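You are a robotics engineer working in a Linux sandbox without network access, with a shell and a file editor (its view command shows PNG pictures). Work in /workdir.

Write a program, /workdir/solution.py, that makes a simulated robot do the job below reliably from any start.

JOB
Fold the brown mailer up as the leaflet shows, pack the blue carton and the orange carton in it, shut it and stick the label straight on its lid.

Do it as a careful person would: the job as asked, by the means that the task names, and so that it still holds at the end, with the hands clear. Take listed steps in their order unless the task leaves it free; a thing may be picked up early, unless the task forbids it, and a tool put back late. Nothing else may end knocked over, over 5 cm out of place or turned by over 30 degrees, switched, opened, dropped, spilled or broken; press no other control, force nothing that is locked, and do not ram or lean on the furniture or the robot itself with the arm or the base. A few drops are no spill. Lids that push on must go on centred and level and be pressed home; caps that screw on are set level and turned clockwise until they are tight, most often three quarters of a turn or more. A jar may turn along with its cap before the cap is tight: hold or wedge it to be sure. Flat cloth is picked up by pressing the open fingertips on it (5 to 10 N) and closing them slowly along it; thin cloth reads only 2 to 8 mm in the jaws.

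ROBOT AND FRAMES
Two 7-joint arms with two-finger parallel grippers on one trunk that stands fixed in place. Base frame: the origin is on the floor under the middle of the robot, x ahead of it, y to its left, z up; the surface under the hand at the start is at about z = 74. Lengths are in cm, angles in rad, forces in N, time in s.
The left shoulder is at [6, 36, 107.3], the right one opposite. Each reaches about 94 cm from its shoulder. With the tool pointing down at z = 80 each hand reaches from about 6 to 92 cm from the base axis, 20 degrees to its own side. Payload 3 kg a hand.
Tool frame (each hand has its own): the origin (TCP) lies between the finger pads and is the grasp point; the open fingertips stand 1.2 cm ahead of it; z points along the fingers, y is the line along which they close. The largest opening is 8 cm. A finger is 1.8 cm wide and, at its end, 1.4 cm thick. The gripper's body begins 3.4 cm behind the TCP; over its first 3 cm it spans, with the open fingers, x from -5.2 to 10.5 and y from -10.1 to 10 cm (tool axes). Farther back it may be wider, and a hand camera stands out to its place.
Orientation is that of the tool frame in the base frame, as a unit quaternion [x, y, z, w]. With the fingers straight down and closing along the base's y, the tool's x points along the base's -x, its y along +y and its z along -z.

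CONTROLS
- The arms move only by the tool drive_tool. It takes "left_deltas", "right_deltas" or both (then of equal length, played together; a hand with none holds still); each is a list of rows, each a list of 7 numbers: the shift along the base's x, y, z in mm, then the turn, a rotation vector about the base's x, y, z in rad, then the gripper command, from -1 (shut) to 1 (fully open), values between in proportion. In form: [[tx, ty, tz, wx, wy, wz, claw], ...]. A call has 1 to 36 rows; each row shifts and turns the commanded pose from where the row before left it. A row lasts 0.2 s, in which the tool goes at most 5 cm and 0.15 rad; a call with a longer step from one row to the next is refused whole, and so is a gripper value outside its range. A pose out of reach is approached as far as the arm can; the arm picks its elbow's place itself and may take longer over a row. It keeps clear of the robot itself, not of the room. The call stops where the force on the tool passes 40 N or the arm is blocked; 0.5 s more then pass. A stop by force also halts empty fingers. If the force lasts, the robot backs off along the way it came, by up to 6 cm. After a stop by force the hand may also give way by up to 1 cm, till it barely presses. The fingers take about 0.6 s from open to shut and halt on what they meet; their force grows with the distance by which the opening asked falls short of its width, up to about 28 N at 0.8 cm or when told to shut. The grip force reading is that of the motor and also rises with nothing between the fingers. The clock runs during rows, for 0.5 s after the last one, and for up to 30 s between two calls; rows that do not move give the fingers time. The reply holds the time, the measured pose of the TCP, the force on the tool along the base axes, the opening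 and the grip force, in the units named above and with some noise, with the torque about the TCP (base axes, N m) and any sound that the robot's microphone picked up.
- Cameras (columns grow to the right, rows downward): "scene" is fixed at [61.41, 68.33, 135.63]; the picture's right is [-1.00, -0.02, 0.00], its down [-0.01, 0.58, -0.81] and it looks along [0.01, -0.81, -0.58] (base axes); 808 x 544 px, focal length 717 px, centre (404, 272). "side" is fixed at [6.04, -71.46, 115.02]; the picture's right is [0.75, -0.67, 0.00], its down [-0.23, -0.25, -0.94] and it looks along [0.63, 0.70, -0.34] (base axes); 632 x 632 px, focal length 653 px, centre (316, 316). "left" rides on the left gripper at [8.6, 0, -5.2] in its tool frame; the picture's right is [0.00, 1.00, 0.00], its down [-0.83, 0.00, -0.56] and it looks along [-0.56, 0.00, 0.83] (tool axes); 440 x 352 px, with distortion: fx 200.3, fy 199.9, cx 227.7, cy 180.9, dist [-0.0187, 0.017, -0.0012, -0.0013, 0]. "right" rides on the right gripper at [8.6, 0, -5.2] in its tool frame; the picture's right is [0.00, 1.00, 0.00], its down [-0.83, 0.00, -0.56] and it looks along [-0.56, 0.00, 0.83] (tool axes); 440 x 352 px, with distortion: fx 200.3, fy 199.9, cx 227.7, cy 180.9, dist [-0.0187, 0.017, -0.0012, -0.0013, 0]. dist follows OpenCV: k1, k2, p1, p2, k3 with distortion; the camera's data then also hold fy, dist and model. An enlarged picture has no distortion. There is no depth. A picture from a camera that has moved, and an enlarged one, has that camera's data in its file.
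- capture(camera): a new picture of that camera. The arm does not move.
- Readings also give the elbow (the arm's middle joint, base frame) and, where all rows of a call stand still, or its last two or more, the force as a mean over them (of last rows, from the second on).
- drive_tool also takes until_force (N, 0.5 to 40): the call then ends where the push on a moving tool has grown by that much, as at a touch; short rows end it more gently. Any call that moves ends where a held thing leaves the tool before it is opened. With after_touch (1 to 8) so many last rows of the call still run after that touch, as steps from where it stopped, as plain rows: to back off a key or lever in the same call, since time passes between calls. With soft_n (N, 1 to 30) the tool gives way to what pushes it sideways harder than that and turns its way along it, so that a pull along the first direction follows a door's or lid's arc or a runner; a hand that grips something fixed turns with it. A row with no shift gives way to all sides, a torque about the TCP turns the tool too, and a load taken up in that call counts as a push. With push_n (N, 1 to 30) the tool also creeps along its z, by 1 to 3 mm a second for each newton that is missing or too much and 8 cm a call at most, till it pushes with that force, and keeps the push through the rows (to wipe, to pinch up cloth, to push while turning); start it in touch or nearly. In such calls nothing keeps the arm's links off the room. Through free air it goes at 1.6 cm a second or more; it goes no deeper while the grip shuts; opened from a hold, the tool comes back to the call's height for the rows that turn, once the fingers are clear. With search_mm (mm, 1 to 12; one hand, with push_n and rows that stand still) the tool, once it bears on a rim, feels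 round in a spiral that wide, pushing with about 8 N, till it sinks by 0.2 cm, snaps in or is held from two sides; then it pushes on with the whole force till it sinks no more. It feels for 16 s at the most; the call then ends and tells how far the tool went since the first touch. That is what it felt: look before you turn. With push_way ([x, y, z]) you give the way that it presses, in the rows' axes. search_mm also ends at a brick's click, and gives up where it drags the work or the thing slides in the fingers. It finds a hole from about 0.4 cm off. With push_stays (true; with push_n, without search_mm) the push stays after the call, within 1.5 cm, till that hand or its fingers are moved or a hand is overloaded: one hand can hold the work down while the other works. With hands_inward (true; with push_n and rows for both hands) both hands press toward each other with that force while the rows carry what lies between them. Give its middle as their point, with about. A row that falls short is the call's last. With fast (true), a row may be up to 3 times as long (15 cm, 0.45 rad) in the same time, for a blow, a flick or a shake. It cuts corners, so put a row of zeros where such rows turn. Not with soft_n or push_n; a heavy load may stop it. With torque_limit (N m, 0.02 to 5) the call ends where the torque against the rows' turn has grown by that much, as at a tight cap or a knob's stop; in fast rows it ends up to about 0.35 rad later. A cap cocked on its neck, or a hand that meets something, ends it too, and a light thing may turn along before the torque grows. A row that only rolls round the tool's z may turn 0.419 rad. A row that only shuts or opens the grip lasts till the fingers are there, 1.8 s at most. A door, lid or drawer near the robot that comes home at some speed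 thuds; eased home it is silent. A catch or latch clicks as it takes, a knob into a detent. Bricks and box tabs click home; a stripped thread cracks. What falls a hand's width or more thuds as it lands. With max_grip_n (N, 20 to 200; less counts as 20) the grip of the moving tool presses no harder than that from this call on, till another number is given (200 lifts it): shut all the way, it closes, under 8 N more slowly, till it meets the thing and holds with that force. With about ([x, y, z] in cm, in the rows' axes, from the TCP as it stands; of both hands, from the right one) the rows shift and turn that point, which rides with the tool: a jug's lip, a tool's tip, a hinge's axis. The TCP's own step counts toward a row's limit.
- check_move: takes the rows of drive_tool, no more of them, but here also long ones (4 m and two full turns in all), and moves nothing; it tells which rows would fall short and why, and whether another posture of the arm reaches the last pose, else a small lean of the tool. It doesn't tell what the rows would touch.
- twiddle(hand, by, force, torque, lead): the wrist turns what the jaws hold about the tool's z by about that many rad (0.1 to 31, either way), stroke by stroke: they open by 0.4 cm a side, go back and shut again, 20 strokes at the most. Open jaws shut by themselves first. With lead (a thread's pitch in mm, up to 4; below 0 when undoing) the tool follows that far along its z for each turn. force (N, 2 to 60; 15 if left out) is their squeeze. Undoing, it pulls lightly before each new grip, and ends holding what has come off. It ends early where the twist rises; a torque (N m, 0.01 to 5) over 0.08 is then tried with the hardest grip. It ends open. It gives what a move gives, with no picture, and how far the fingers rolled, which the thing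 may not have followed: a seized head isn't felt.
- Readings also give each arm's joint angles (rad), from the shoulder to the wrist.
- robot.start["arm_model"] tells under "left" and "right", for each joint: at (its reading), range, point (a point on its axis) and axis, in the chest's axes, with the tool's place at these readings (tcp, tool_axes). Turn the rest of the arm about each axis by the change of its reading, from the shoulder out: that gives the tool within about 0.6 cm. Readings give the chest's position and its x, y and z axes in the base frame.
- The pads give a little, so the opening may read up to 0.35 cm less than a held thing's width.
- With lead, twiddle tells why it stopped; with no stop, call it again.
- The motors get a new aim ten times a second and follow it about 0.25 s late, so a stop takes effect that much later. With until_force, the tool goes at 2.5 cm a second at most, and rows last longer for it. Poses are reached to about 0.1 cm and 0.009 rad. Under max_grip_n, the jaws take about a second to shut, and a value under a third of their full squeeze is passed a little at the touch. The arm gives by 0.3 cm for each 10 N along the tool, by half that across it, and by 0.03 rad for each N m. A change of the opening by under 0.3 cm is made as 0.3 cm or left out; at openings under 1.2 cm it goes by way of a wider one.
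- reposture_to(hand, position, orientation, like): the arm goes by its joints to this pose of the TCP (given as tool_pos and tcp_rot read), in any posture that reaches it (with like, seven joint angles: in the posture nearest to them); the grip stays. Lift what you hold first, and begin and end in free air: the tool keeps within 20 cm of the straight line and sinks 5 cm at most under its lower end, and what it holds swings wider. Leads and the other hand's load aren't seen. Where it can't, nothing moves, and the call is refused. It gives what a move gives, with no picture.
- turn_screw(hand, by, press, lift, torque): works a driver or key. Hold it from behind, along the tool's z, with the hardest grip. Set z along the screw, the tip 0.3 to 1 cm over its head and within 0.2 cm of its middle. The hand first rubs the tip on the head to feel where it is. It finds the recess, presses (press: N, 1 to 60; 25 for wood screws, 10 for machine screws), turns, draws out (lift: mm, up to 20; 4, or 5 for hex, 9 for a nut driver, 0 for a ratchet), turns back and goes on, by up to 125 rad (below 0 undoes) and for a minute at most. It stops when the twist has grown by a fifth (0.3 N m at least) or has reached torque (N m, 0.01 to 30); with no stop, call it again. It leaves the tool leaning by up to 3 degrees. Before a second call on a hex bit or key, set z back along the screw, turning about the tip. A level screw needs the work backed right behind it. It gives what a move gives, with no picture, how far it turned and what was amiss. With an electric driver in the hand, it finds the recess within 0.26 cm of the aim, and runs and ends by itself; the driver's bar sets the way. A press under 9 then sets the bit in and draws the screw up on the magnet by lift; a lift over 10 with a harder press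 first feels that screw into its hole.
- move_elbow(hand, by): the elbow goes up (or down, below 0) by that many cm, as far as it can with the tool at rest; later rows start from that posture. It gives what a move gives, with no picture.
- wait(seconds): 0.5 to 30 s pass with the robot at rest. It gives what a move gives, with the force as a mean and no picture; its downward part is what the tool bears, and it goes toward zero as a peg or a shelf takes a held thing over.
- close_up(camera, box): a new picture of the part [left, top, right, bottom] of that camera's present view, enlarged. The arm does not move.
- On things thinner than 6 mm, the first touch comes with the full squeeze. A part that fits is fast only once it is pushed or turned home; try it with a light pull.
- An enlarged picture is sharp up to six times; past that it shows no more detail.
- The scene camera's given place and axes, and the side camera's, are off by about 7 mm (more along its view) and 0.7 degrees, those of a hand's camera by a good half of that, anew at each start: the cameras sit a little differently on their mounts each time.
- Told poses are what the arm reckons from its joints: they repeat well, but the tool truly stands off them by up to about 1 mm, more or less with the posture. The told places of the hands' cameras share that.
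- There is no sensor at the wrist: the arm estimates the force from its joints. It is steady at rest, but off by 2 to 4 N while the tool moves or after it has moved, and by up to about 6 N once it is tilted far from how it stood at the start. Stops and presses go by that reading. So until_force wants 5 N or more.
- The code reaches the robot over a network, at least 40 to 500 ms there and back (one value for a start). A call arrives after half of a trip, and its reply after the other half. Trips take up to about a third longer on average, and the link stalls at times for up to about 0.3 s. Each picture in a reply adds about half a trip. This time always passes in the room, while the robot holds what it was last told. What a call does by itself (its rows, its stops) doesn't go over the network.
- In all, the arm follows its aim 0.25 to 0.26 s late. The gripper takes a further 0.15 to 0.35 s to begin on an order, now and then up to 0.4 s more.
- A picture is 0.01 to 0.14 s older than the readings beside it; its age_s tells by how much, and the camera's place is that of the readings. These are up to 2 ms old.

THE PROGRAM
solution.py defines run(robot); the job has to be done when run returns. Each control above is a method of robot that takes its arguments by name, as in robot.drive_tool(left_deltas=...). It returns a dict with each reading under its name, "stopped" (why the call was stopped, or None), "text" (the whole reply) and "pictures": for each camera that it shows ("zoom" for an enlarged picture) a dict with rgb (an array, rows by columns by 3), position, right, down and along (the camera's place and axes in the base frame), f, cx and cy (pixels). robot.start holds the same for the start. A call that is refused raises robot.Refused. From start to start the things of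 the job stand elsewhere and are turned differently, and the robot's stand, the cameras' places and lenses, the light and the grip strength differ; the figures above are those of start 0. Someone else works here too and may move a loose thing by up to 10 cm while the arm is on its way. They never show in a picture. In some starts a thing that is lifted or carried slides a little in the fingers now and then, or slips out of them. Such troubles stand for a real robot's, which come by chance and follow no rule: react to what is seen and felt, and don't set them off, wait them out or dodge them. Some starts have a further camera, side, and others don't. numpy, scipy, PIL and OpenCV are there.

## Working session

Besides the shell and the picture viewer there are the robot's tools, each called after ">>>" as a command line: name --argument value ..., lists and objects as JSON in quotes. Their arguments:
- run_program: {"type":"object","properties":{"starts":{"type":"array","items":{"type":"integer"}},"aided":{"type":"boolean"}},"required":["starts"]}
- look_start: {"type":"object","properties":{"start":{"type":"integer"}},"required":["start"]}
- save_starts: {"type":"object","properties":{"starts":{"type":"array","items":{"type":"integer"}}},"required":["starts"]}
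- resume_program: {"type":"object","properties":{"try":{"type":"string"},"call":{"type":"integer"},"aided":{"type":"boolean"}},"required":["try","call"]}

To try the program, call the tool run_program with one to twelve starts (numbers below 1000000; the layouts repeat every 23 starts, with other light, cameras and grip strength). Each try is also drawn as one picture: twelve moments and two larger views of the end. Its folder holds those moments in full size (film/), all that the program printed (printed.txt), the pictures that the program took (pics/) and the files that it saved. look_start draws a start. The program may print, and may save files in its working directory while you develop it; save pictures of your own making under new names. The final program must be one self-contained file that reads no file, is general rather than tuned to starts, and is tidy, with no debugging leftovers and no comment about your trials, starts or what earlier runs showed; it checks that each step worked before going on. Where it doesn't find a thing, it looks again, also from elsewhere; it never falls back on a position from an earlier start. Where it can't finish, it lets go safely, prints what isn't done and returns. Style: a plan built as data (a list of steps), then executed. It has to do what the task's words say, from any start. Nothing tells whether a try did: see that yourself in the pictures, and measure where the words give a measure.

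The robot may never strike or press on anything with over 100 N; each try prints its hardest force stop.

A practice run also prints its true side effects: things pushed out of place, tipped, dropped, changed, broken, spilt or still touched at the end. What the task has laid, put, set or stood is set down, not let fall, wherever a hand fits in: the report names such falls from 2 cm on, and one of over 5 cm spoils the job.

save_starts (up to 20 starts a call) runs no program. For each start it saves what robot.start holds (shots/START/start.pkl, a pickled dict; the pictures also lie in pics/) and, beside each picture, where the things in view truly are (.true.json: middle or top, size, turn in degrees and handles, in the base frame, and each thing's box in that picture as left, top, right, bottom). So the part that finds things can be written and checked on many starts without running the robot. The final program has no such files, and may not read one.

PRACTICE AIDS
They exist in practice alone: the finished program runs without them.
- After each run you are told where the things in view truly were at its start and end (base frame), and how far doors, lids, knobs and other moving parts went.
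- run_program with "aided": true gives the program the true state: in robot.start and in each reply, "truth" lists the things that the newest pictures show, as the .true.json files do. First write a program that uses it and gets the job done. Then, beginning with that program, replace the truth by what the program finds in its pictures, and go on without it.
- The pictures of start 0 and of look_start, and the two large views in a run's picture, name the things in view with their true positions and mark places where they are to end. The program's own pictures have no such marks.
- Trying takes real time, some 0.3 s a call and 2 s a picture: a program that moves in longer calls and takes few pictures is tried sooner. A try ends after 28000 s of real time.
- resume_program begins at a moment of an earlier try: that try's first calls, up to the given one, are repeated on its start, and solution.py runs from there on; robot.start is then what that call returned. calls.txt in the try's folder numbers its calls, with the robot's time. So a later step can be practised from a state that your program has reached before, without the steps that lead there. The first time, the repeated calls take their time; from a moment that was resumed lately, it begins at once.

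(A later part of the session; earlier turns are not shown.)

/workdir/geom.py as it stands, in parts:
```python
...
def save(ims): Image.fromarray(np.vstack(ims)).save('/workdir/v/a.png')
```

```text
truly, at the end (base frame, cm): brown mailer middle [57.4, -4.9, 74.1], turned -90.0 degrees; blue carton middle [57.7, -1.0, 75.4], turned -90.0 degrees; brown mailer inside top [57.8, -4.9, 74.3], turned -90.0 degrees; orange carton middle [57.5, -7.5, 75.4], turned -92.0 degrees; label middle [57.7, -8.0, 79.4], turned -90.0 degrees; brown mailer right wall top middle [57.4, -13.5, 79.5], turned to 90.0 degrees (shut 90.0, open 0.0); brown mailer left wall top middle [57.4, 3.6, 79.5], turned to 89.5 degrees (shut 90.0, open 0.0); label feeder middle [78.3, 21.7, 77.7], turned -60.0 degrees; brown mailer right back ear middle [60.4, -13.4, 76.6], turned to 89.5 degrees (shut 90.0, open 0.0); brown mailer left back ear middle [60.4, 3.6, 76.6], turned to 89.5 degrees (shut 90.0, open 0.0); brown mailer right outer wall middle [57.4, -13.8, 76.8], turned to 89.5 degrees (shut 90.0, open 0.0); brown mailer left outer wall middle [57.4, 3.9, 76.8], turned to 89.5 degrees (shut 90.0, open 0.0); brown mailer right lid wing middle [57.5, -12.7, 77.3], turned to 88.8 degrees (shut 90.0, open 0.0); brown mailer left lid wing middle [57.5, 2.8, 77.3], turned to 88.8 degrees (shut 90.0, open 0.0); brown mailer right inner wall middle [57.4, -13.1, 76.8], turned to 89.2 degrees (shut 90.0, open 0.0); brown mailer left inner wall middle [57.4, 3.2, 76.9], turned to 89.7 degrees (shut 90.0, open 0.0)
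truly, parts that move: brown mailer front wall turns from 90 (shut) to 0 (open) degrees: 0 at the start, 0 to 147.3 on the way, 89.4 at the end; brown mailer right front ear turns from 90 (shut) to 0 (open) degrees: -0 at the start, -29.7 to 146.6 on the way, 89.5 at the end; brown mailer tuck flap turns from 90 (shut) to 0 (open) degrees: -0 at the start, -0 to 109.8 on the way, 88 at the end; brown mailer right lid wing turns from 90 (shut) to 0 (open) degrees: 0 at the start, -10.8 to 152.9 on the way, 88.8 at the end; brown mailer lid turns from 90 (shut) to 0 (open) degrees: -0 at the start, -19.3 to 91.5 on the way, 91.5 at the end; brown mailer left front ear turns from 90 (shut) to 0 (open) degrees: -0 at the start, -29.7 to 151.3 on the way, 89.5 at the end; brown mailer right outer wall turns from 90 (shut) to 0 (open) degrees: -0 at the start, -0.2 to 90.5 on the way, 89.5 at the end; brown mailer right wall top turns from 90 (shut) to 0 (open) degrees: 0 at the start, -0.7 to 98.5 on the way, 90 at the end
The mailer is folded, packed, shut and labelled.

start 442: the program ran to its end; ended at 796 s after 382 calls; force stops 0; side effects: none; picture: runs/109_start442/film.png
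truly, at the start (base frame, cm): brown mailer middle [61.5, -18.7, 74.1], turned -90.0 degrees; blue carton middle [87.7, -40.8, 75.1], turned -156.0 degrees; brown mailer inside top [61.9, -18.7, 74.3], turned -90.0 degrees; orange carton middle [70.3, -44.8, 75.1], turned -93.0 degrees; label middle [59.9, 14.6, 81.5], turned -105.0 degrees; label feeder middle [64.3, 13.4, 77.7], turned -105.0 degrees; brown mailer right front ear middle [53.6, -29.6, 74.1], turned to -0.0 degrees (shut 90.0, open 0.0); brown mailer right inner wall middle [61.6, -36.1, 74.1], turned to 0.0 degrees (shut 90.0, open 0.0); brown mailer right wall top middle [61.6, -33.2, 74.1], turned to 0.0 degrees (shut 90.0, open 0.0); brown mailer right outer wall middle [61.5, -30.2, 74.1], turned to -0.0 degrees (shut 90.0, open 0.0); brown mailer left inner wall middle [61.3, -1.3, 74.1], turned to 0.0 degrees (shut 90.0, open 0.0); brown mailer left wall top middle [61.4, -4.2, 74.1], turned to 0.0 degrees (shut 90.0, open 0.0); brown mailer front wall middle [53.4, -18.7, 74.1], turned to 0.0 degrees (shut 90.0, open 0.0); brown mailer left outer wall middle [61.4, -7.2, 74.1], turned to -0.0 degrees (shut 90.0, open 0.0); brown mailer left back ear middle [69.3, -7.8, 74.1], turned to 0.0 degrees (shut 90.0, open 0.0); brown mailer right back ear middle [69.4, -29.5, 74.1], turned to 0.0 degrees (shut 90.0, open 0.0)
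truly, at the end (base frame, cm): brown mailer middle [57.1, -5.2, 74.1], turned -90.0 degrees; blue carton middle [57.3, -0.6, 75.4], turned 90.0 degrees; brown mailer inside top [57.5, -5.2, 74.3], turned -90.0 degrees; orange carton middle [57.2, -7.6, 75.4], turned -90.0 degrees; label middle [57.4, -8.3, 79.4], turned -90.0 degrees; label feeder middle [64.3, 13.4, 77.7], turned -105.0 degrees; brown mailer left wall top middle [57.1, 3.4, 79.5], turned to 89.4 degrees (shut 90.0, open 0.0); brown mailer right wall top middle [57.0, -13.7, 79.5], turned to 89.6 degrees (shut 90.0, open 0.0); brown mailer left back ear middle [60.1, 3.3, 76.6], turned to 89.5 degrees (shut 90.0, open 0.0); brown mailer right back ear middle [60.0, -13.7, 76.6], turned to 89.5 degrees (shut 90.0, open 0.0); brown mailer left outer wall middle [57.1, 3.7, 76.8], turned to 89.5 degrees (shut 90.0, open 0.0); brown mailer right outer wall middle [57.0, -14.0, 76.8], turned to 89.5 degrees (shut 90.0, open 0.0); brown mailer left lid wing middle [57.2, 2.6, 77.3], turned to 88.8 degrees (shut 90.0, open 0.0); brown mailer left inner wall middle [57.1, 3.0, 76.9], turned to 89.9 degrees (shut 90.0, open 0.0); brown mailer right lid wing middle [57.1, -12.9, 77.3], turned to 88.8 degrees (shut 90.0, open 0.0); brown mailer right inner wall middle [57.0, -13.3, 76.9], turned to 89.7 degrees (shut 90.0, open 0.0)
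truly, parts that move: brown mailer right front ear turns from 90 (shut) to 0 (open) degrees: -0 at the start, -28 to 157 on the way, 89.5 at the end; brown mailer right inner wall turns from 90 (shut) to 0 (open) degrees: 0 at the start, 0 to 100.3 on the way, 89.7 at the end; brown mailer right wall top turns from 90 (shut) to 0 (open) degrees: 0 at the start, -0.4 to 98.9 on the way, 89.6 at the end; brown mailer right outer wall turns from 90 (shut) to 0 (open) degrees: -0 at the start, -0 to 90.5 on the way, 89.5 at the end; brown mailer left inner wall turns from 90 (shut) to 0 (open) degrees: 0 at the start, 0 to 101.4 on the way, 89.9 at the end; brown mailer left wall top turns from 90 (shut) to 0 (open) degrees: 0 at the start, -0.5 to 99.1 on the way, 89.4 at the end; brown mailer front wall turns from 90 (shut) to 0 (open) degrees: 0 at the start, 0 to 146.9 on the way, 89.3 at the end; brown mailer left outer wall turns from 90 (shut) to 0 (open) degrees: -0 at the start, -0.2 to 90.6 on the way, 89.5 at the end
The mailer is folded, packed, shut and labelled.

start 443: the program ran to its end; ended at 876 s after 397 calls; force stops 0; side effects: none; picture: runs/109_start443/film.png
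truly, at the start (base frame, cm): brown mailer middle [64.8, -10.6, 74.1], turned -123.0 degrees; blue carton middle [91.1, -35.6, 75.1], turned 12.0 degrees; brown mailer inside top [65.2, -10.8, 74.3], turned -123.0 degrees; orange carton middle [68.2, -38.1, 75.1], turned 36.0 degrees; label middle [71.3, 21.8, 81.5], turned -62.0 degrees; brown mailer right inner wall middle [55.4, -25.2, 74.1], turned to 0.0 degrees (shut 90.0, open 0.0); brown mailer right wall top middle [57.0, -22.8, 74.1], turned to 0.0 degrees (shut 90.0, open 0.0); brown mailer left front ear middle [64.1, 2.8, 74.1], turned to -0.0 degrees (shut 90.0, open 0.0); label feeder middle [75.3, 24.0, 77.7], turned -62.0 degrees; brown mailer right outer wall middle [58.6, -20.3, 74.1], turned to -0.0 degrees (shut 90.0, open 0.0); brown mailer right front ear middle [52.3, -15.4, 74.1], turned to -0.0 degrees (shut 90.0, open 0.0); brown mailer right back ear middle [65.6, -24.0, 74.1], turned to 0.0 degrees (shut 90.0, open 0.0); brown mailer front wall middle [58.1, -6.3, 74.1], turned to 0.0 degrees (shut 90.0, open 0.0); brown mailer left inner wall middle [74.3, 4.0, 74.1], turned to 0.0 degrees (shut 90.0, open 0.0); brown mailer left wall top middle [72.7, 1.6, 74.1], turned to 0.0 degrees (shut 90.0, open 0.0); brown mailer left outer wall middle [71.1, -0.9, 74.1], turned to -0.0 degrees (shut 90.0, open 0.0)
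truly, at the end (base frame, cm): brown mailer middle [56.9, -5.1, 74.1], turned -90.0 degrees; blue carton middle [57.1, -1.1, 75.4], turned -90.0 degrees; brown mailer inside top [57.3, -5.1, 74.3], turned -90.0 degrees; orange carton middle [57.2, -7.6, 75.4], turned 90.0 degrees; label middle [57.1, -8.1, 79.4], turned -89.0 degrees; label feeder middle [75.3, 24.0, 77.7], turned -62.0 degrees; brown mailer right wall top middle [57.0, -13.6, 79.5], turned to 89.6 degrees (shut 90.0, open 0.0); brown mailer left wall top middle [56.9, 3.5, 79.5], turned to 89.0 degrees (shut 90.0, open 0.0); brown mailer right back ear middle [60.0, -13.6, 76.6], turned to 89.5 degrees (shut 90.0, open 0.0); brown mailer left back ear middle [59.9, 3.5, 76.6], turned to 89.5 degrees (shut 90.0, open 0.0); brown mailer right outer wall middle [57.0, -13.9, 76.8], turned to 89.5 degrees (shut 90.0, open 0.0); brown mailer left outer wall middle [56.9, 3.8, 76.8], turned to 89.5 degrees (shut 90.0, open 0.0); brown mailer right lid wing middle [57.0, -12.8, 77.3], turned to 88.8 degrees (shut 90.0, open 0.0); brown mailer left lid wing middle [57.0, 2.7, 77.3], turned to 88.8 degrees (shut 90.0, open 0.0); brown mailer right inner wall middle [57.0, -13.2, 76.9], turned to 89.6 degrees (shut 90.0, open 0.0); brown mailer left inner wall middle [56.9, 3.1, 76.9], turned to 90.2 degrees (shut 90.0, open 0.0)
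truly, parts that move: brown mailer right inner wall turns from 90 (shut) to 0 (open) degrees: 0 at the start, 0 to 97.3 on the way, 89.6 at the end; brown mailer right wall top turns from 90 (shut) to 0 (open) degrees: 0 at the start, -0.4 to 99.4 on the way, 89.6 at the end; brown mailer left front ear turns from 90 (shut) to 0 (open) degrees: -0 at the start, -36.5 to 149.5 on the way, 89.5 at the end; brown mailer right outer wall turns from 90 (shut) to 0 (open) degrees: -0 at the start, -0.3 to 90.5 on the way, 89.5 at the end; brown mailer right front ear turns from 90 (shut) to 0 (open) degrees: -0 at the start, -36.5 to 156.1 on the way, 89.5 at the end; brown mailer right back ear turns from 90 (shut) to 0 (open) degrees: 0 at the start, -39.3 to 152.6 on the way, 89.5 at the end; brown mailer front wall turns from 90 (shut) to 0 (open) degrees: 0 at the start, -0.4 to 148.9 on the way, 89.4 at the end; brown mailer left inner wall turns from 90 (shut) to 0 (open) degrees: 0 at the start, 0 to 100.8 on the way, 90.2 at the end
Could not move the orange carton aside this time: the carton is not in the fingers.
The mailer is folded, packed, shut and labelled.

start 444: the program ran to its end; ended at 908 s after 367 calls; force stops 0; side effects: none; picture: runs/109_start444/film.png
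truly, at the start (base frame, cm): brown mailer middle [57.1, -19.0, 74.1], turned -47.0 degrees; blue carton middle [76.6, -35.7, 75.1], turned 106.0 degrees; brown mailer inside top [57.4, -18.7, 74.3], turned -47.0 degrees; orange carton middle [77.6, -45.3, 75.1], turned 121.0 degrees; label middle [79.9, 20.9, 81.5], turned -65.0 degrees; brown mailer left inner wall middle [45.3, -6.1, 74.1], turned to 0.0 degrees (shut 90.0, open 0.0); brown mailer left wall top middle [47.3, -8.3, 74.1], turned to 0.0 degrees (shut 90.0, open 0.0); brown mailer left outer wall middle [49.3, -10.5, 74.1], turned to -0.0 degrees (shut 90.0, open 0.0); brown mailer left back ear middle [55.5, -5.6, 74.1], turned to 0.0 degrees (shut 90.0, open 0.0); brown mailer left front ear middle [43.9, -16.3, 74.1], turned to -0.0 degrees (shut 90.0, open 0.0); brown mailer left lid wing middle [62.4, -1.0, 74.1], turned to 0.0 degrees (shut 90.0, open 0.0); brown mailer back wall middle [63.0, -13.5, 74.1], turned to -0.0 degrees (shut 90.0, open 0.0)
truly, at the end (base frame, cm): brown mailer middle [57.2, -5.2, 74.1], turned -91.0 degrees; blue carton middle [57.9, -0.9, 75.4], turned 89.0 degrees; brown mailer inside top [57.6, -5.2, 74.3], turned -91.0 degrees; orange carton middle [57.7, -7.7, 75.4], turned 89.0 degrees; label middle [57.4, -8.3, 79.4], turned -90.0 degrees; brown mailer left wall top middle [57.3, 3.3, 79.5], turned to 89.7 degrees (shut 90.0, open 0.0); brown mailer right wall top middle [57.1, -13.7, 79.5], turned to 89.0 degrees (shut 90.0, open 0.0); brown mailer left back ear middle [60.3, 3.3, 76.6], turned to 89.5 degrees (shut 90.0, open 0.0); brown mailer right back ear middle [60.1, -13.7, 76.6], turned to 89.5 degrees (shut 90.0, open 0.0); brown mailer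 left outer wall middle [57.3, 3.7, 76.8], turned to 89.5 degrees (shut 90.0, open 0.0); brown mailer right outer wall middle [57.1, -14.0, 76.8], turned to 89.5 degrees (shut 90.0, open 0.0); brown mailer left lid wing middle [57.4, 2.6, 77.3], turned to 88.8 degrees (shut 90.0, open 0.0); brown mailer left inner wall middle [57.3, 3.0, 76.9], turned to 89.6 degrees (shut 90.0, open 0.0); brown mailer right lid wing middle [57.2, -12.9, 77.3], turned to 88.8 degrees (shut 90.0, open 0.0); brown mailer right inner wall middle [57.1, -13.3, 76.9], turned to 90.2 degrees (shut 90.0, open 0.0); brown mailer left front ear middle [54.2, 3.4, 76.7], turned to 89.5 degrees (shut 90.0, open 0.0)
truly, parts that move: brown mailer left inner wall turns from 90 (shut) to 0 (open) degrees: 0 at the start, 0 to 99.9 on the way, 89.6 at the end; brown mailer left wall top turns from 90 (shut) to 0 (open) degrees: 0 at the start, -0.5 to 98.2 on the way, 89.7 at the end; brown mailer left outer wall turns from 90 (shut) to 0 (open) degrees: -0 at the start, -0.2 to 90.5 on the way, 89.5 at the end; brown mailer left back ear turns from 90 (shut) to 0 (open) degrees: 0 at the start, -46.8 to 150.6 on the way, 89.5 at the end; brown mailer left front ear turns from 90 (shut) to 0 (open) degrees: -0 at the start, -63.9 to 146.9 on the way, 89.5 at the end; brown mailer left lid wing turns from 90 (shut) to 0 (open) degrees: 0 at the start, 0 to 155.5 on the way, 88.8 at the end; brown mailer back wall turns from 90 (shut) to 0 (open) degrees: -0 at the start, -0 to 153 on the way, 90.8 at the end; brown mailer front wall turns from 90 (shut) to 0 (open) degrees: 0 at the start, 0 to 157.5 on the way, 89.4 at the end
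The mailer is folded, packed, shut and labelled.

start 445: the program ran to its end; ended at 864 s after 332 calls; force stops 0; side effects: none; picture: runs/109_start445/film.png
truly, at the start (base frame, cm): brown mailer middle [67.8, -12.3, 74.1], turned -3.0 degrees; blue carton middle [68.2, -36.1, 75.1], turned -136.0 degrees; brown mailer inside top [67.8, -11.9, 74.3], turned -3.0 degrees; orange carton middle [57.6, -34.2, 75.1], turned 10.0 degrees; label middle [72.6, 34.2, 81.5], turned -109.0 degrees; brown mailer left front ear middle [56.6, -19.7, 74.1], turned to -0.0 degrees (shut 90.0, open 0.0); brown mailer left inner wall middle [50.4, -11.5, 74.1], turned to -0.0 degrees (shut 90.0, open 0.0); brown mailer left wall top middle [53.3, -11.7, 74.1], turned to -0.0 degrees (shut 90.0, open 0.0); brown mailer front wall middle [67.4, -20.4, 74.1], turned to 0.0 degrees (shut 90.0, open 0.0); brown mailer left outer wall middle [56.3, -11.8, 74.1], turned to -0.0 degrees (shut 90.0, open 0.0); brown mailer left lid wing middle [58.9, 4.1, 74.1], turned to 0.0 degrees (shut 90.0, open 0.0); brown mailer left back ear middle [57.3, -3.9, 74.1], turned to 0.0 degrees (shut 90.0, open 0.0); brown mailer right front ear middle [78.2, -20.8, 74.1], turned to -0.0 degrees (shut 90.0, open 0.0); brown mailer lid middle [68.5, 3.6, 74.1], turned to -0.0 degrees (shut 90.0, open 0.0); brown mailer tuck flap middle [68.9, 11.1, 74.1], turned to -0.0 degrees (shut 90.0, open 0.0); brown mailer back wall middle [68.2, -4.3, 74.1], turned to -0.0 degrees (shut 90.0, open 0.0)
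truly, at the end (base frame, cm): brown mailer middle [57.3, 1.9, 74.1], turned -88.0 degrees; blue carton middle [57.4, 5.9, 75.4], turned 91.0 degrees; brown mailer inside top [57.7, 1.9, 74.3], turned -88.0 degrees; orange carton middle [57.6, -0.8, 75.4], turned -88.0 degrees; label middle [57.5, -1.5, 79.4], turned -89.0 degrees; brown mailer right wall top middle [57.5, -6.6, 79.5], turned to 90.0 degrees (shut 90.0, open 0.0); brown mailer left wall top middle [57.0, 10.4, 79.5], turned to 89.7 degrees (shut 90.0, open 0.0); label feeder middle [76.9, 32.7, 77.7], turned -109.0 degrees; brown mailer right back ear middle [60.5, -6.5, 76.6], turned to 89.5 degrees (shut 90.0, open 0.0); brown mailer right outer wall middle [57.5, -6.9, 76.8], turned to 89.5 degrees (shut 90.0, open 0.0); brown mailer left back ear middle [60.0, 10.5, 76.6], turned to 89.5 degrees (shut 90.0, open 0.0); brown mailer left outer wall middle [57.0, 10.8, 76.8], turned to 89.5 degrees (shut 90.0, open 0.0); brown mailer right lid wing middle [57.5, -5.8, 77.3], turned to 88.8 degrees (shut 90.0, open 0.0); brown mailer right inner wall middle [57.5, -6.2, 76.9], turned to 89.2 degrees (shut 90.0, open 0.0); brown mailer left lid wing middle [57.1, 9.7, 77.3], turned to 88.8 degrees (shut 90.0, open 0.0); brown mailer left inner wall middle [57.0, 10.1, 76.9], turned to 89.5 degrees (shut 90.0, open 0.0)
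truly, parts that move: brown mailer left front ear turns from 90 (shut) to 0 (open) degrees: -0 at the start, -29.8 to 153.4 on the way, 89.5 at the end; brown mailer left inner wall turns from 90 (shut) to 0 (open) degrees: -0 at the start, -0 to 99.1 on the way, 89.5 at the end; brown mailer left wall top turns from 90 (shut) to 0 (open) degrees: -0 at the start, -0.6 to 99.2 on the way, 89.7 at the end; brown mailer front wall turns from 90 (shut) to 0 (open) degrees: 0 at the start, -0.3 to 147.4 on the way, 89.4 at the end; brown mailer left outer wall turns from 90 (shut) to 0 (open) degrees: -0 at the start, -1.5 to 90.5 on the way, 89.5 at the end; brown mailer left lid wing turns from 90 (shut) to 0 (open) degrees: 0 at the start, 0 to 153.4 on the way, 88.8 at the end; brown mailer left back ear turns from 90 (shut) to 0 (open) degrees: 0 at the start, -43 to 151.7 on the way, 89.5 at the end; brown mailer right front ear turns from 90 (shut) to 0 (open) degrees: -0 at the start, -29.8 to 156 on the way, 89.5 at the end
The mailer is folded, packed, shut and labelled.

start 446: the program ran to its end; ended at 896 s after 409 calls; force stops 0; side effects: none; picture: runs/109_start446/film.png
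truly, at the start (base frame, cm): brown mailer middle [67.0, -21.6, 74.1], turned 40.0 degrees; blue carton middle [61.9, -47.2, 75.1], turned -39.0 degrees; brown mailer inside top [66.7, -21.3, 74.3], turned 40.0 degrees; orange carton middle [77.8, -40.6, 75.1], turned 12.0 degrees; label middle [69.1, 9.8, 81.5], turned -121.0 degrees; brown mailer left inner wall middle [53.6, -32.7, 74.1], turned to 0.0 degrees (shut 90.0, open 0.0); brown mailer left wall top middle [55.8, -30.9, 74.1], turned to 0.0 degrees (shut 90.0, open 0.0); brown mailer left outer wall middle [58.1, -29.0, 74.1], turned to -0.0 degrees (shut 90.0, open 0.0); brown mailer left back ear middle [53.6, -22.4, 74.1], turned to 0.0 degrees (shut 90.0, open 0.0); brown mailer left front ear middle [63.7, -34.6, 74.1], turned to -0.0 degrees (shut 90.0, open 0.0); brown mailer tuck flap middle [52.0, -3.5, 74.1], turned to -0.0 degrees (shut 90.0, open 0.0); brown mailer left lid wing middle [49.3, -15.4, 74.1], turned to 0.0 degrees (shut 90.0, open 0.0); brown mailer lid middle [56.8, -9.3, 74.1], turned to -0.0 degrees (shut 90.0, open 0.0); brown mailer back wall middle [61.8, -15.4, 74.1], turned to -0.0 degrees (shut 90.0, open 0.0); brown mailer right lid wing middle [64.1, -3.1, 74.1], turned to 0.0 degrees (shut 90.0, open 0.0); brown mailer front wall middle [72.1, -27.8, 74.1], turned to 0.0 degrees (shut 90.0, open 0.0)
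truly, at the end (base frame, cm): brown mailer middle [57.5, -9.0, 74.1], turned -90.0 degrees; blue carton middle [57.7, -4.9, 75.4], turned -90.0 degrees; brown mailer inside top [57.9, -9.0, 74.3], turned -90.0 degrees; orange carton middle [57.7, -11.6, 75.4], turned -91.0 degrees; label middle [57.6, -12.2, 79.4], turned -90.0 degrees; label feeder middle [73.0, 7.5, 77.7], turned -121.0 degrees; brown mailer right wall top middle [57.4, -17.5, 79.5], turned to 89.9 degrees (shut 90.0, open 0.0); brown mailer left wall top middle [57.5, -0.5, 79.5], turned to 90.2 degrees (shut 90.0, open 0.0); brown mailer right back ear middle [60.4, -17.5, 76.6], turned to 89.5 degrees (shut 90.0, open 0.0); brown mailer left back ear middle [60.5, -0.5, 76.6], turned to 89.5 degrees (shut 90.0, open 0.0); brown mailer right outer wall middle [57.4, -17.9, 76.8], turned to 89.5 degrees (shut 90.0, open 0.0); brown mailer left outer wall middle [57.5, -0.2, 76.8], turned to 89.5 degrees (shut 90.0, open 0.0); brown mailer right lid wing middle [57.5, -16.8, 77.3], turned to 88.8 degrees (shut 90.0, open 0.0); brown mailer left lid wing middle [57.5, -1.3, 77.3], turned to 88.8 degrees (shut 90.0, open 0.0); brown mailer right inner wall middle [57.4, -17.2, 76.9], turned to 89.4 degrees (shut 90.0, open 0.0); brown mailer left inner wall middle [57.5, -0.9, 76.8], turned to 89.1 degrees (shut 90.0, open 0.0)
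truly, parts that move: brown mailer left inner wall turns from 90 (shut) to 0 (open) degrees: 0 at the start, -1.5 to 98.9 on the way, 89.1 at the end; brown mailer left wall top turns from 90 (shut) to 0 (open) degrees: 0 at the start, -1.5 to 99 on the way, 90.2 at the end; brown mailer left outer wall turns from 90 (shut) to 0 (open) degrees: -0 at the start, -0.1 to 90.6 on the way, 89.5 at the end; brown mailer left back ear turns from 90 (shut) to 0 (open) degrees: 0 at the start, -46.4 to 151.4 on the way, 89.5 at the end; brown mailer left front ear turns from 90 (shut) to 0 (open) degrees: -0 at the start, -27.9 to 147.2 on the way, 89.5 at the end; brown mailer tuck flap turns from 90 (shut) to 0 (open) degrees: -0 at the start, -0 to 112.5 on the way, 88 at the end; brown mailer left lid wing turns from 90 (shut) to 0 (open) degrees: 0 at the start, 0 to 155.9 on the way, 88.8 at the end; brown mailer lid turns from 90 (shut) to 0 (open) degrees: -0 at the start, -21 to 91.5 on the way, 91.5 at the end
The mailer is folded, packed, shut and labelled.

start 447: the program ran to its end; ended at 930 s after 402 calls; force stops 0; side effects: none; picture: runs/109_start447/film.png
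truly, at the start (base frame, cm): brown mailer middle [65.1, 1.3, 74.1], turned 53.0 degrees; blue carton middle [61.7, -25.5, 75.1], turned 168.0 degrees; brown mailer inside top [64.8, 1.5, 74.3], turned 53.0 degrees; orange carton middle [75.8, -23.2, 75.1], turned -102.0 degrees; label middle [85.3, 29.4, 81.5], turned -62.0 degrees; brown mailer right lid wing middle [58.0, 18.6, 74.1], turned to 0.0 degrees (shut 90.0, open 0.0); brown mailer lid middle [52.3, 10.8, 74.1], turned to -0.0 degrees (shut 90.0, open 0.0); brown mailer tuck flap middle [46.3, 15.3, 74.1], turned to -0.0 degrees (shut 90.0, open 0.0); brown mailer left inner wall middle [54.7, -12.7, 74.1], turned to 0.0 degrees (shut 90.0, open 0.0); brown mailer right back ear middle [65.3, 14.7, 74.1], turned to 0.0 degrees (shut 90.0, open 0.0); brown mailer back wall middle [58.7, 6.1, 74.1], turned to -0.0 degrees (shut 90.0, open 0.0); brown mailer left wall top middle [56.5, -10.3, 74.1], turned to 0.0 degrees (shut 90.0, open 0.0); brown mailer left front ear middle [65.0, -12.1, 74.1], turned to -0.0 degrees (shut 90.0, open 0.0); brown mailer left outer wall middle [58.3, -7.9, 74.1], turned to -0.0 degrees (shut 90.0, open 0.0); brown mailer left lid wing middle [46.5, 3.2, 74.1], turned to 0.0 degrees (shut 90.0, open 0.0); brown mailer right outer wall middle [72.0, 10.5, 74.1], turned to -0.0 degrees (shut 90.0, open 0.0)
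truly, at the end (base frame, cm): brown mailer middle [57.2, 9.9, 74.1], turned -90.0 degrees; blue carton middle [57.4, 14.2, 75.4], turned 90.0 degrees; brown mailer inside top [57.6, 9.9, 74.3], turned -90.0 degrees; orange carton middle [57.4, 7.4, 75.4], turned -90.0 degrees; label middle [57.6, 6.6, 79.4], turned -88.0 degrees; brown mailer right wall top middle [57.3, 1.4, 79.5], turned to 90.1 degrees (shut 90.0, open 0.0); brown mailer left wall top middle [57.2, 18.4, 79.5], turned to 89.7 degrees (shut 90.0, open 0.0); brown mailer right back ear middle [60.3, 1.4, 76.6], turned to 89.5 degrees (shut 90.0, open 0.0); brown mailer right outer wall middle [57.3, 1.0, 76.8], turned to 89.5 degrees (shut 90.0, open 0.0); brown mailer left back ear middle [60.2, 18.4, 76.6], turned to 89.5 degrees (shut 90.0, open 0.0); brown mailer left outer wall middle [57.2, 18.7, 76.8], turned to 89.5 degrees (shut 90.0, open 0.0); brown mailer right lid wing middle [57.3, 2.1, 77.3], turned to 88.8 degrees (shut 90.0, open 0.0); brown mailer right inner wall middle [57.3, 1.7, 76.8], turned to 89.1 degrees (shut 90.0, open 0.0); brown mailer left lid wing middle [57.3, 17.6, 77.3], turned to 88.8 degrees (shut 90.0, open 0.0); brown mailer left inner wall middle [57.2, 18.0, 76.9], turned to 89.5 degrees (shut 90.0, open 0.0); brown mailer right front ear middle [54.2, 1.4, 76.7], turned to 89.5 degrees (shut 90.0, open 0.0)
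truly, parts that move: brown mailer right lid wing turns from 90 (shut) to 0 (open) degrees: 0 at the start, -10.4 to 153.4 on the way, 88.8 at the end; brown mailer lid turns from 90 (shut) to 0 (open) degrees: -0 at the start, -20.5 to 91.5 on the way, 91.5 at the end; brown mailer tuck flap turns from 90 (shut) to 0 (open) degrees: -0 at the start, -0 to 112.3 on the way, 88 at the end; brown mailer left inner wall turns from 90 (shut) to 0 (open) degrees: 0 at the start, -0.6 to 99.3 on the way, 89.5 at the end; brown mailer right back ear turns from 90 (shut) to 0 (open) degrees: 0 at the start, -42.3 to 152.5 on the way, 89.5 at the end; brown mailer back wall turns from 90 (shut) to 0 (open) degrees: -0 at the start, -0.1 to 151.9 on the way, 90.9 at the end; brown mailer left wall top turns from 90 (shut) to 0 (open) degrees: 0 at the start, -0.6 to 98 on the way, 89.7 at the end; brown mailer left front ear turns from 90 (shut) to 0 (open) degrees: -0 at the start, -28.2 to 148.9 on the way, 89.5 at the end
Could not slide the mailer to the table's edge this time: stopped in row 15 (left hand): the force on the tool changed by as much as was asked; the commanded pose now lies on the row's line, as far along as the tool got.
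The mailer is folded, packed, shut and labelled.
```

```bash
cd /workdir; cat > t97.py <<'E'
import sys,glob,os
from PIL import Image,ImageDraw
ds=sorted(glob.glob(f'runs/{sys.argv[1]}_*'))
o=Image.new('RGB',(1320,330*((len(ds)+3)//4)))
for i,d in enumerate(ds):
    f=sorted(glob.glob(d+'/pics/*_right.png'))[-1]
    im=Image.open(f).crop((150,130,320,300)).resize((330,330),Image.LANCZOS); ImageDraw.Draw(im).text((4,4),d[-3:],fill='yellow')
    o.paste(im,(i%4*330,i//4*330))
o.save('v/a.png')
E
python3 t97.py 109
```

```text
(no output)
```

View /workdir/v/a.png

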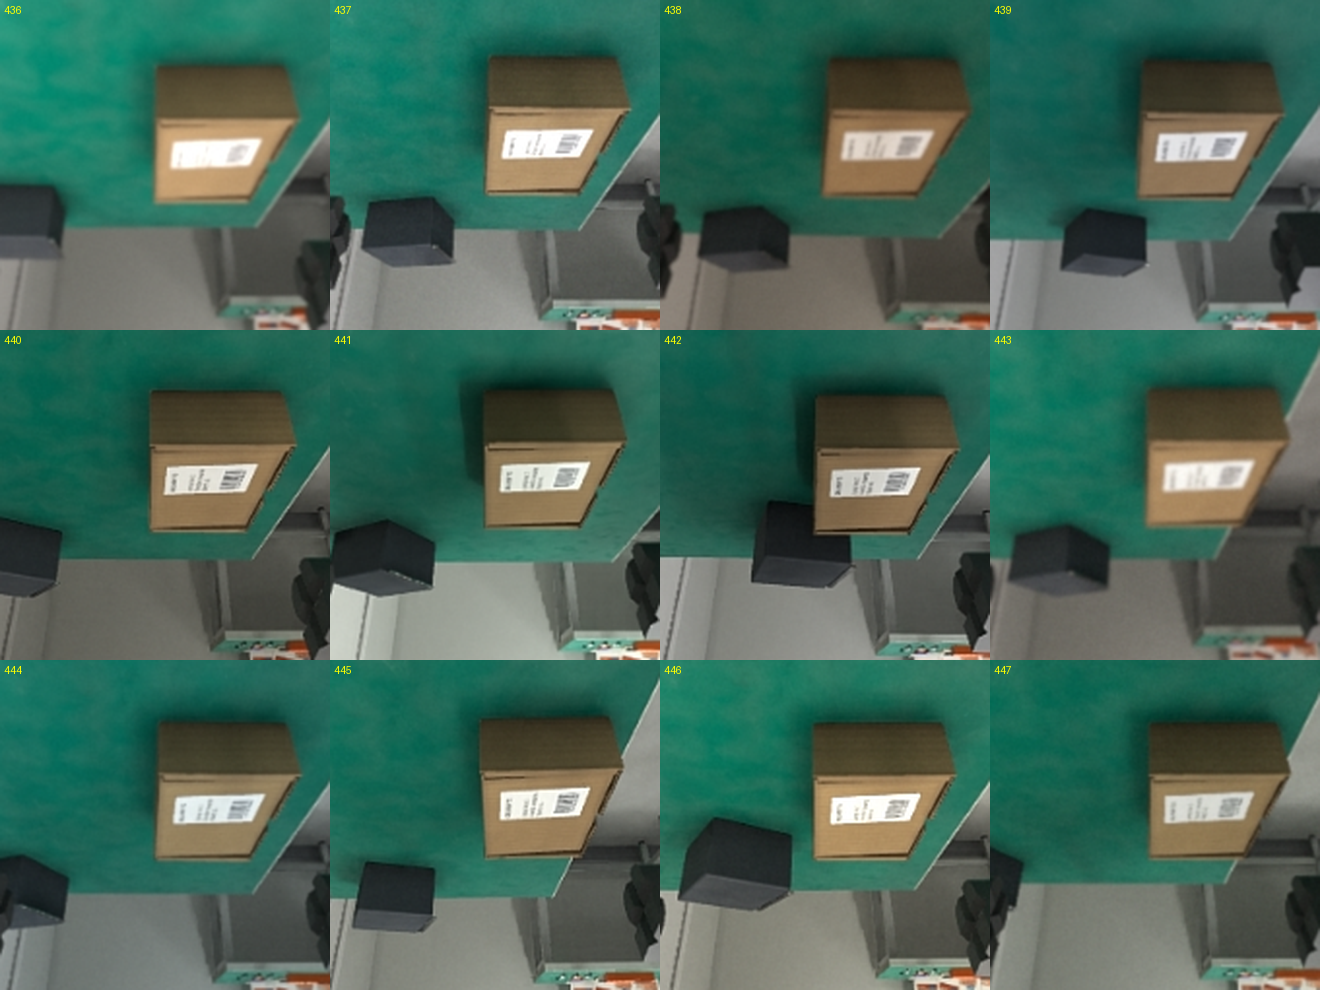

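View /workdir/runs/109_start441/film.png

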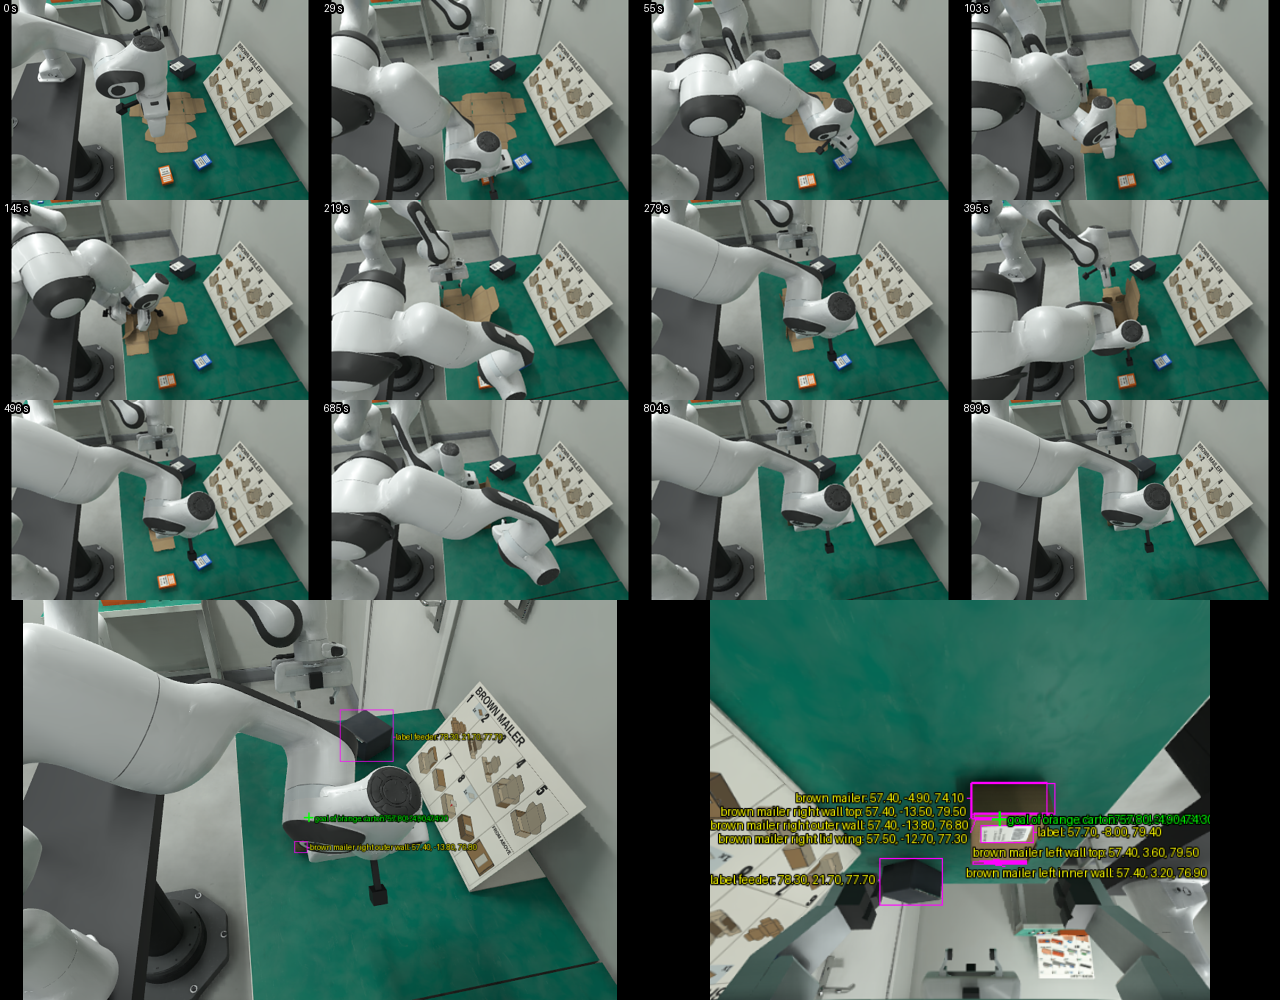

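>>> run_program --starts '[448,449,450,451,452,453,454,455,456,457,458]'

```text
start 448: the program ran to its end; ended at 811 s after 395 calls; force stops 0; side effects: none; picture: runs/110_start448/film.png
truly, at the start (base frame, cm): brown mailer middle [60.6, 6.0, 74.1], turned 175.0 degrees; blue carton middle [70.0, -29.7, 75.1], turned 98.0 degrees; brown mailer inside top [60.6, 5.6, 74.3], turned 175.0 degrees; orange carton middle [69.2, -42.1, 75.1], turned -95.0 degrees; label middle [71.6, 24.4, 81.5], turned -99.0 degrees; label feeder middle [76.0, 23.7, 77.7], turned -99.0 degrees; brown mailer front wall middle [61.4, 14.0, 74.1], turned to 0.0 degrees (shut 90.0, open 0.0); brown mailer left front ear middle [72.2, 12.8, 74.1], turned to -0.0 degrees (shut 90.0, open 0.0); brown mailer tuck flap middle [58.4, -17.4, 74.1], turned to -0.0 degrees (shut 90.0, open 0.0); brown mailer right front ear middle [50.6, 14.9, 74.1], turned to -0.0 degrees (shut 90.0, open 0.0); brown mailer left outer wall middle [72.1, 4.9, 74.1], turned to -0.0 degrees (shut 90.0, open 0.0); brown mailer left lid wing middle [68.7, -10.9, 74.1], turned to 0.0 degrees (shut 90.0, open 0.0); brown mailer lid middle [59.1, -9.9, 74.1], turned to -0.0 degrees (shut 90.0, open 0.0); brown mailer left wall top middle [75.0, 4.6, 74.1], turned to 0.0 degrees (shut 90.0, open 0.0); brown mailer right outer wall middle [49.2, 7.1, 74.1], turned to -0.0 degrees (shut 90.0, open 0.0); brown mailer left inner wall middle [77.9, 4.3, 74.1], turned to 0.0 degrees (shut 90.0, open 0.0)
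truly, at the end (base frame, cm): brown mailer middle [57.4, -4.9, 74.1], turned -90.0 degrees; blue carton middle [57.6, -0.5, 75.4], turned 89.0 degrees; brown mailer inside top [57.8, -4.9, 74.3], turned -90.0 degrees; orange carton middle [57.8, -7.3, 75.4], turned -90.0 degrees; label middle [57.7, -8.0, 79.4], turned -91.0 degrees; label feeder middle [76.1, 23.7, 77.7], turned -100.0 degrees; brown mailer left wall top middle [57.5, 3.6, 79.5], turned to 89.2 degrees (shut 90.0, open 0.0); brown mailer right wall top middle [57.4, -13.4, 79.5], turned to 89.7 degrees (shut 90.0, open 0.0); brown mailer left back ear middle [60.5, 3.6, 76.6], turned to 89.5 degrees (shut 90.0, open 0.0); brown mailer right back ear middle [60.4, -13.4, 76.6], turned to 89.5 degrees (shut 90.0, open 0.0); brown mailer left outer wall middle [57.5, 3.9, 76.8], turned to 89.5 degrees (shut 90.0, open 0.0); brown mailer right outer wall middle [57.4, -13.8, 76.8], turned to 89.5 degrees (shut 90.0, open 0.0); brown mailer left lid wing middle [57.5, 2.8, 77.3], turned to 88.8 degrees (shut 90.0, open 0.0); brown mailer left inner wall middle [57.5, 3.2, 76.9], turned to 90.0 degrees (shut 90.0, open 0.0); brown mailer right lid wing middle [57.4, -12.7, 77.3], turned to 88.8 degrees (shut 90.0, open 0.0); brown mailer right inner wall middle [57.4, -13.1, 76.9], turned to 89.6 degrees (shut 90.0, open 0.0)
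truly, parts that move: brown mailer front wall turns from 90 (shut) to 0 (open) degrees: 0 at the start, 0 to 149 on the way, 89.3 at the end; brown mailer left front ear turns from 90 (shut) to 0 (open) degrees: -0 at the start, -36.3 to 146.9 on the way, 89.5 at the end; brown mailer tuck flap turns from 90 (shut) to 0 (open) degrees: -0 at the start, -0 to 112.9 on the way, 88 at the end; brown mailer right front ear turns from 90 (shut) to 0 (open) degrees: -0 at the start, -36.3 to 146.7 on the way, 89.5 at the end; brown mailer left outer wall turns from 90 (shut) to 0 (open) degrees: -0 at the start, -0.4 to 90.5 on the way, 89.5 at the end; brown mailer left lid wing turns from 90 (shut) to 0 (open) degrees: 0 at the start, -0.1 to 152.4 on the way, 88.8 at the end; brown mailer lid turns from 90 (shut) to 0 (open) degrees: -0 at the start, -20.5 to 91.5 on the way, 91.5 at the end; brown mailer left wall top turns from 90 (shut) to 0 (open) degrees: 0 at the start, -0.5 to 99.2 on the way, 89.2 at the end
The mailer is folded, packed, shut and labelled.

start 449: the program ran to its end; ended at 772 s after 378 calls; force stops 0; side effects: none; picture: runs/110_start449/film.png
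truly, at the start (base frame, cm): brown mailer middle [63.2, -8.9, 74.1], turned -123.0 degrees; blue carton middle [63.8, -46.4, 75.1], turned 111.0 degrees; brown mailer inside top [63.6, -9.2, 74.3], turned -123.0 degrees; orange carton middle [82.2, -33.7, 75.1], turned -30.0 degrees; label middle [72.2, 15.6, 81.5], turned -84.0 degrees; brown mailer left front ear middle [62.5, 4.5, 74.1], turned to -0.0 degrees (shut 90.0, open 0.0); brown mailer front wall middle [56.5, -4.6, 74.1], turned to 0.0 degrees (shut 90.0, open 0.0); label feeder middle [76.7, 16.0, 77.7], turned -84.0 degrees; brown mailer left wall top middle [71.1, 3.2, 74.1], turned to 0.0 degrees (shut 90.0, open 0.0); brown mailer left outer wall middle [69.5, 0.7, 74.1], turned to -0.0 degrees (shut 90.0, open 0.0); brown mailer left inner wall middle [72.7, 5.7, 74.1], turned to 0.0 degrees (shut 90.0, open 0.0); brown mailer left back ear middle [75.8, -4.1, 74.1], turned to 0.0 degrees (shut 90.0, open 0.0); brown mailer right inner wall middle [53.8, -23.6, 74.1], turned to 0.0 degrees (shut 90.0, open 0.0); brown mailer right front ear middle [50.7, -13.8, 74.1], turned to -0.0 degrees (shut 90.0, open 0.0); brown mailer right wall top middle [55.4, -21.1, 74.1], turned to 0.0 degrees (shut 90.0, open 0.0); brown mailer back wall middle [70.0, -13.3, 74.1], turned to -0.0 degrees (shut 90.0, open 0.0)
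truly, at the end (base frame, cm): brown mailer middle [57.4, -5.1, 74.1], turned -91.0 degrees; blue carton middle [57.7, -0.9, 75.4], turned 89.0 degrees; brown mailer inside top [57.8, -5.1, 74.3], turned -91.0 degrees; orange carton middle [57.7, -7.4, 75.4], turned 90.0 degrees; label middle [57.6, -8.3, 79.4], turned -90.0 degrees; label feeder middle [76.7, 16.0, 77.7], turned -84.0 degrees; brown mailer left wall top middle [57.5, 3.5, 79.5], turned to 89.2 degrees (shut 90.0, open 0.0); brown mailer right wall top middle [57.4, -13.6, 79.5], turned to 90.3 degrees (shut 90.0, open 0.0); brown mailer right back ear middle [60.4, -13.6, 76.6], turned to 89.5 degrees (shut 90.0, open 0.0); brown mailer left back ear middle [60.5, 3.4, 76.6], turned to 89.5 degrees (shut 90.0, open 0.0); brown mailer left outer wall middle [57.5, 3.8, 76.8], turned to 89.5 degrees (shut 90.0, open 0.0); brown mailer right outer wall middle [57.4, -13.9, 76.8], turned to 89.5 degrees (shut 90.0, open 0.0); brown mailer left lid wing middle [57.6, 2.7, 77.3], turned to 88.8 degrees (shut 90.0, open 0.0); brown mailer right lid wing middle [57.4, -12.8, 77.3], turned to 88.8 degrees (shut 90.0, open 0.0); brown mailer left inner wall middle [57.5, 3.1, 76.9], turned to 90.0 degrees (shut 90.0, open 0.0); brown mailer right inner wall middle [57.4, -13.2, 76.8], turned to 88.9 degrees (shut 90.0, open 0.0)
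truly, parts that move: brown mailer left front ear turns from 90 (shut) to 0 (open) degrees: -0 at the start, -35 to 147.4 on the way, 89.5 at the end; brown mailer front wall turns from 90 (shut) to 0 (open) degrees: 0 at the start, -0.4 to 148.7 on the way, 89.3 at the end; brown mailer left wall top turns from 90 (shut) to 0 (open) degrees: 0 at the start, -0.5 to 99 on the way, 89.2 at the end; brown mailer left outer wall turns from 90 (shut) to 0 (open) degrees: -0 at the start, -0 to 90.6 on the way, 89.5 at the end; brown mailer left inner wall turns from 90 (shut) to 0 (open) degrees: 0 at the start, 0 to 101 on the way, 90 at the end; brown mailer left back ear turns from 90 (shut) to 0 (open) degrees: 0 at the start, -45.4 to 151.6 on the way, 89.5 at the end; brown mailer right inner wall turns from 90 (shut) to 0 (open) degrees: 0 at the start, 0 to 99.7 on the way, 88.9 at the end; brown mailer right front ear turns from 90 (shut) to 0 (open) degrees: -0 at the start, -35 to 146.8 on the way, 89.5 at the end
The mailer is folded, packed, shut and labelled.

start 450: the program ran to its end; ended at 878 s after 414 calls; force stops 0; side effects: none; picture: runs/110_start450/film.png
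truly, at the start (base frame, cm): brown mailer middle [66.5, -10.1, 74.1], turned 118.0 degrees; blue carton middle [54.3, -37.9, 75.1], turned -155.0 degrees; brown mailer inside top [66.2, -10.3, 74.3], turned 118.0 degrees; orange carton middle [70.1, -41.9, 75.1], turned 57.0 degrees; label middle [71.5, 21.4, 81.5], turned -89.0 degrees; brown mailer right inner wall middle [58.2, 5.2, 74.1], turned to 0.0 degrees (shut 90.0, open 0.0); label feeder middle [76.0, 21.5, 77.7], turned -89.0 degrees; brown mailer right wall top middle [59.6, 2.6, 74.1], turned to 0.0 degrees (shut 90.0, open 0.0); brown mailer right front ear middle [68.3, 3.2, 74.1], turned to -0.0 degrees (shut 90.0, open 0.0); brown mailer right outer wall middle [61.0, 0.0, 74.1], turned to -0.0 degrees (shut 90.0, open 0.0); brown mailer right back ear middle [54.4, -4.3, 74.1], turned to 0.0 degrees (shut 90.0, open 0.0); brown mailer left lid wing middle [57.0, -26.2, 74.1], turned to 0.0 degrees (shut 90.0, open 0.0); brown mailer front wall middle [73.6, -6.3, 74.1], turned to 0.0 degrees (shut 90.0, open 0.0); brown mailer tuck flap middle [45.9, -21.3, 74.1], turned to -0.0 degrees (shut 90.0, open 0.0); brown mailer right lid wing middle [47.8, -9.3, 74.1], turned to 0.0 degrees (shut 90.0, open 0.0); brown mailer left back ear middle [64.7, -23.4, 74.1], turned to 0.0 degrees (shut 90.0, open 0.0)
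truly, at the end (base frame, cm): brown mailer middle [57.1, -5.0, 74.1], turned -91.0 degrees; blue carton middle [57.6, -0.7, 75.4], turned 88.0 degrees; brown mailer inside top [57.5, -5.0, 74.3], turned -91.0 degrees; orange carton middle [57.5, -7.5, 75.4], turned 89.0 degrees; label middle [57.3, -8.1, 79.4], turned -90.0 degrees; label feeder middle [76.0, 21.5, 77.7], turned -89.0 degrees; brown mailer left wall top middle [57.2, 3.6, 79.5], turned to 89.3 degrees (shut 90.0, open 0.0); brown mailer right wall top middle [57.0, -13.5, 79.5], turned to 90.4 degrees (shut 90.0, open 0.0); brown mailer left back ear middle [60.3, 3.5, 76.6], turned to 89.5 degrees (shut 90.0, open 0.0); brown mailer right back ear middle [60.0, -13.5, 76.6], turned to 89.5 degrees (shut 90.0, open 0.0); brown mailer left outer wall middle [57.3, 3.9, 76.8], turned to 89.5 degrees (shut 90.0, open 0.0); brown mailer right outer wall middle [57.0, -13.8, 76.8], turned to 89.5 degrees (shut 90.0, open 0.0); brown mailer left lid wing middle [57.3, 2.8, 77.3], turned to 88.8 degrees (shut 90.0, open 0.0); brown mailer left inner wall middle [57.2, 3.2, 76.9], turned to 89.9 degrees (shut 90.0, open 0.0); brown mailer right lid wing middle [57.0, -12.7, 77.3], turned to 88.8 degrees (shut 90.0, open 0.0); brown mailer right inner wall middle [57.0, -13.1, 76.8], turned to 88.8 degrees (shut 90.0, open 0.0)
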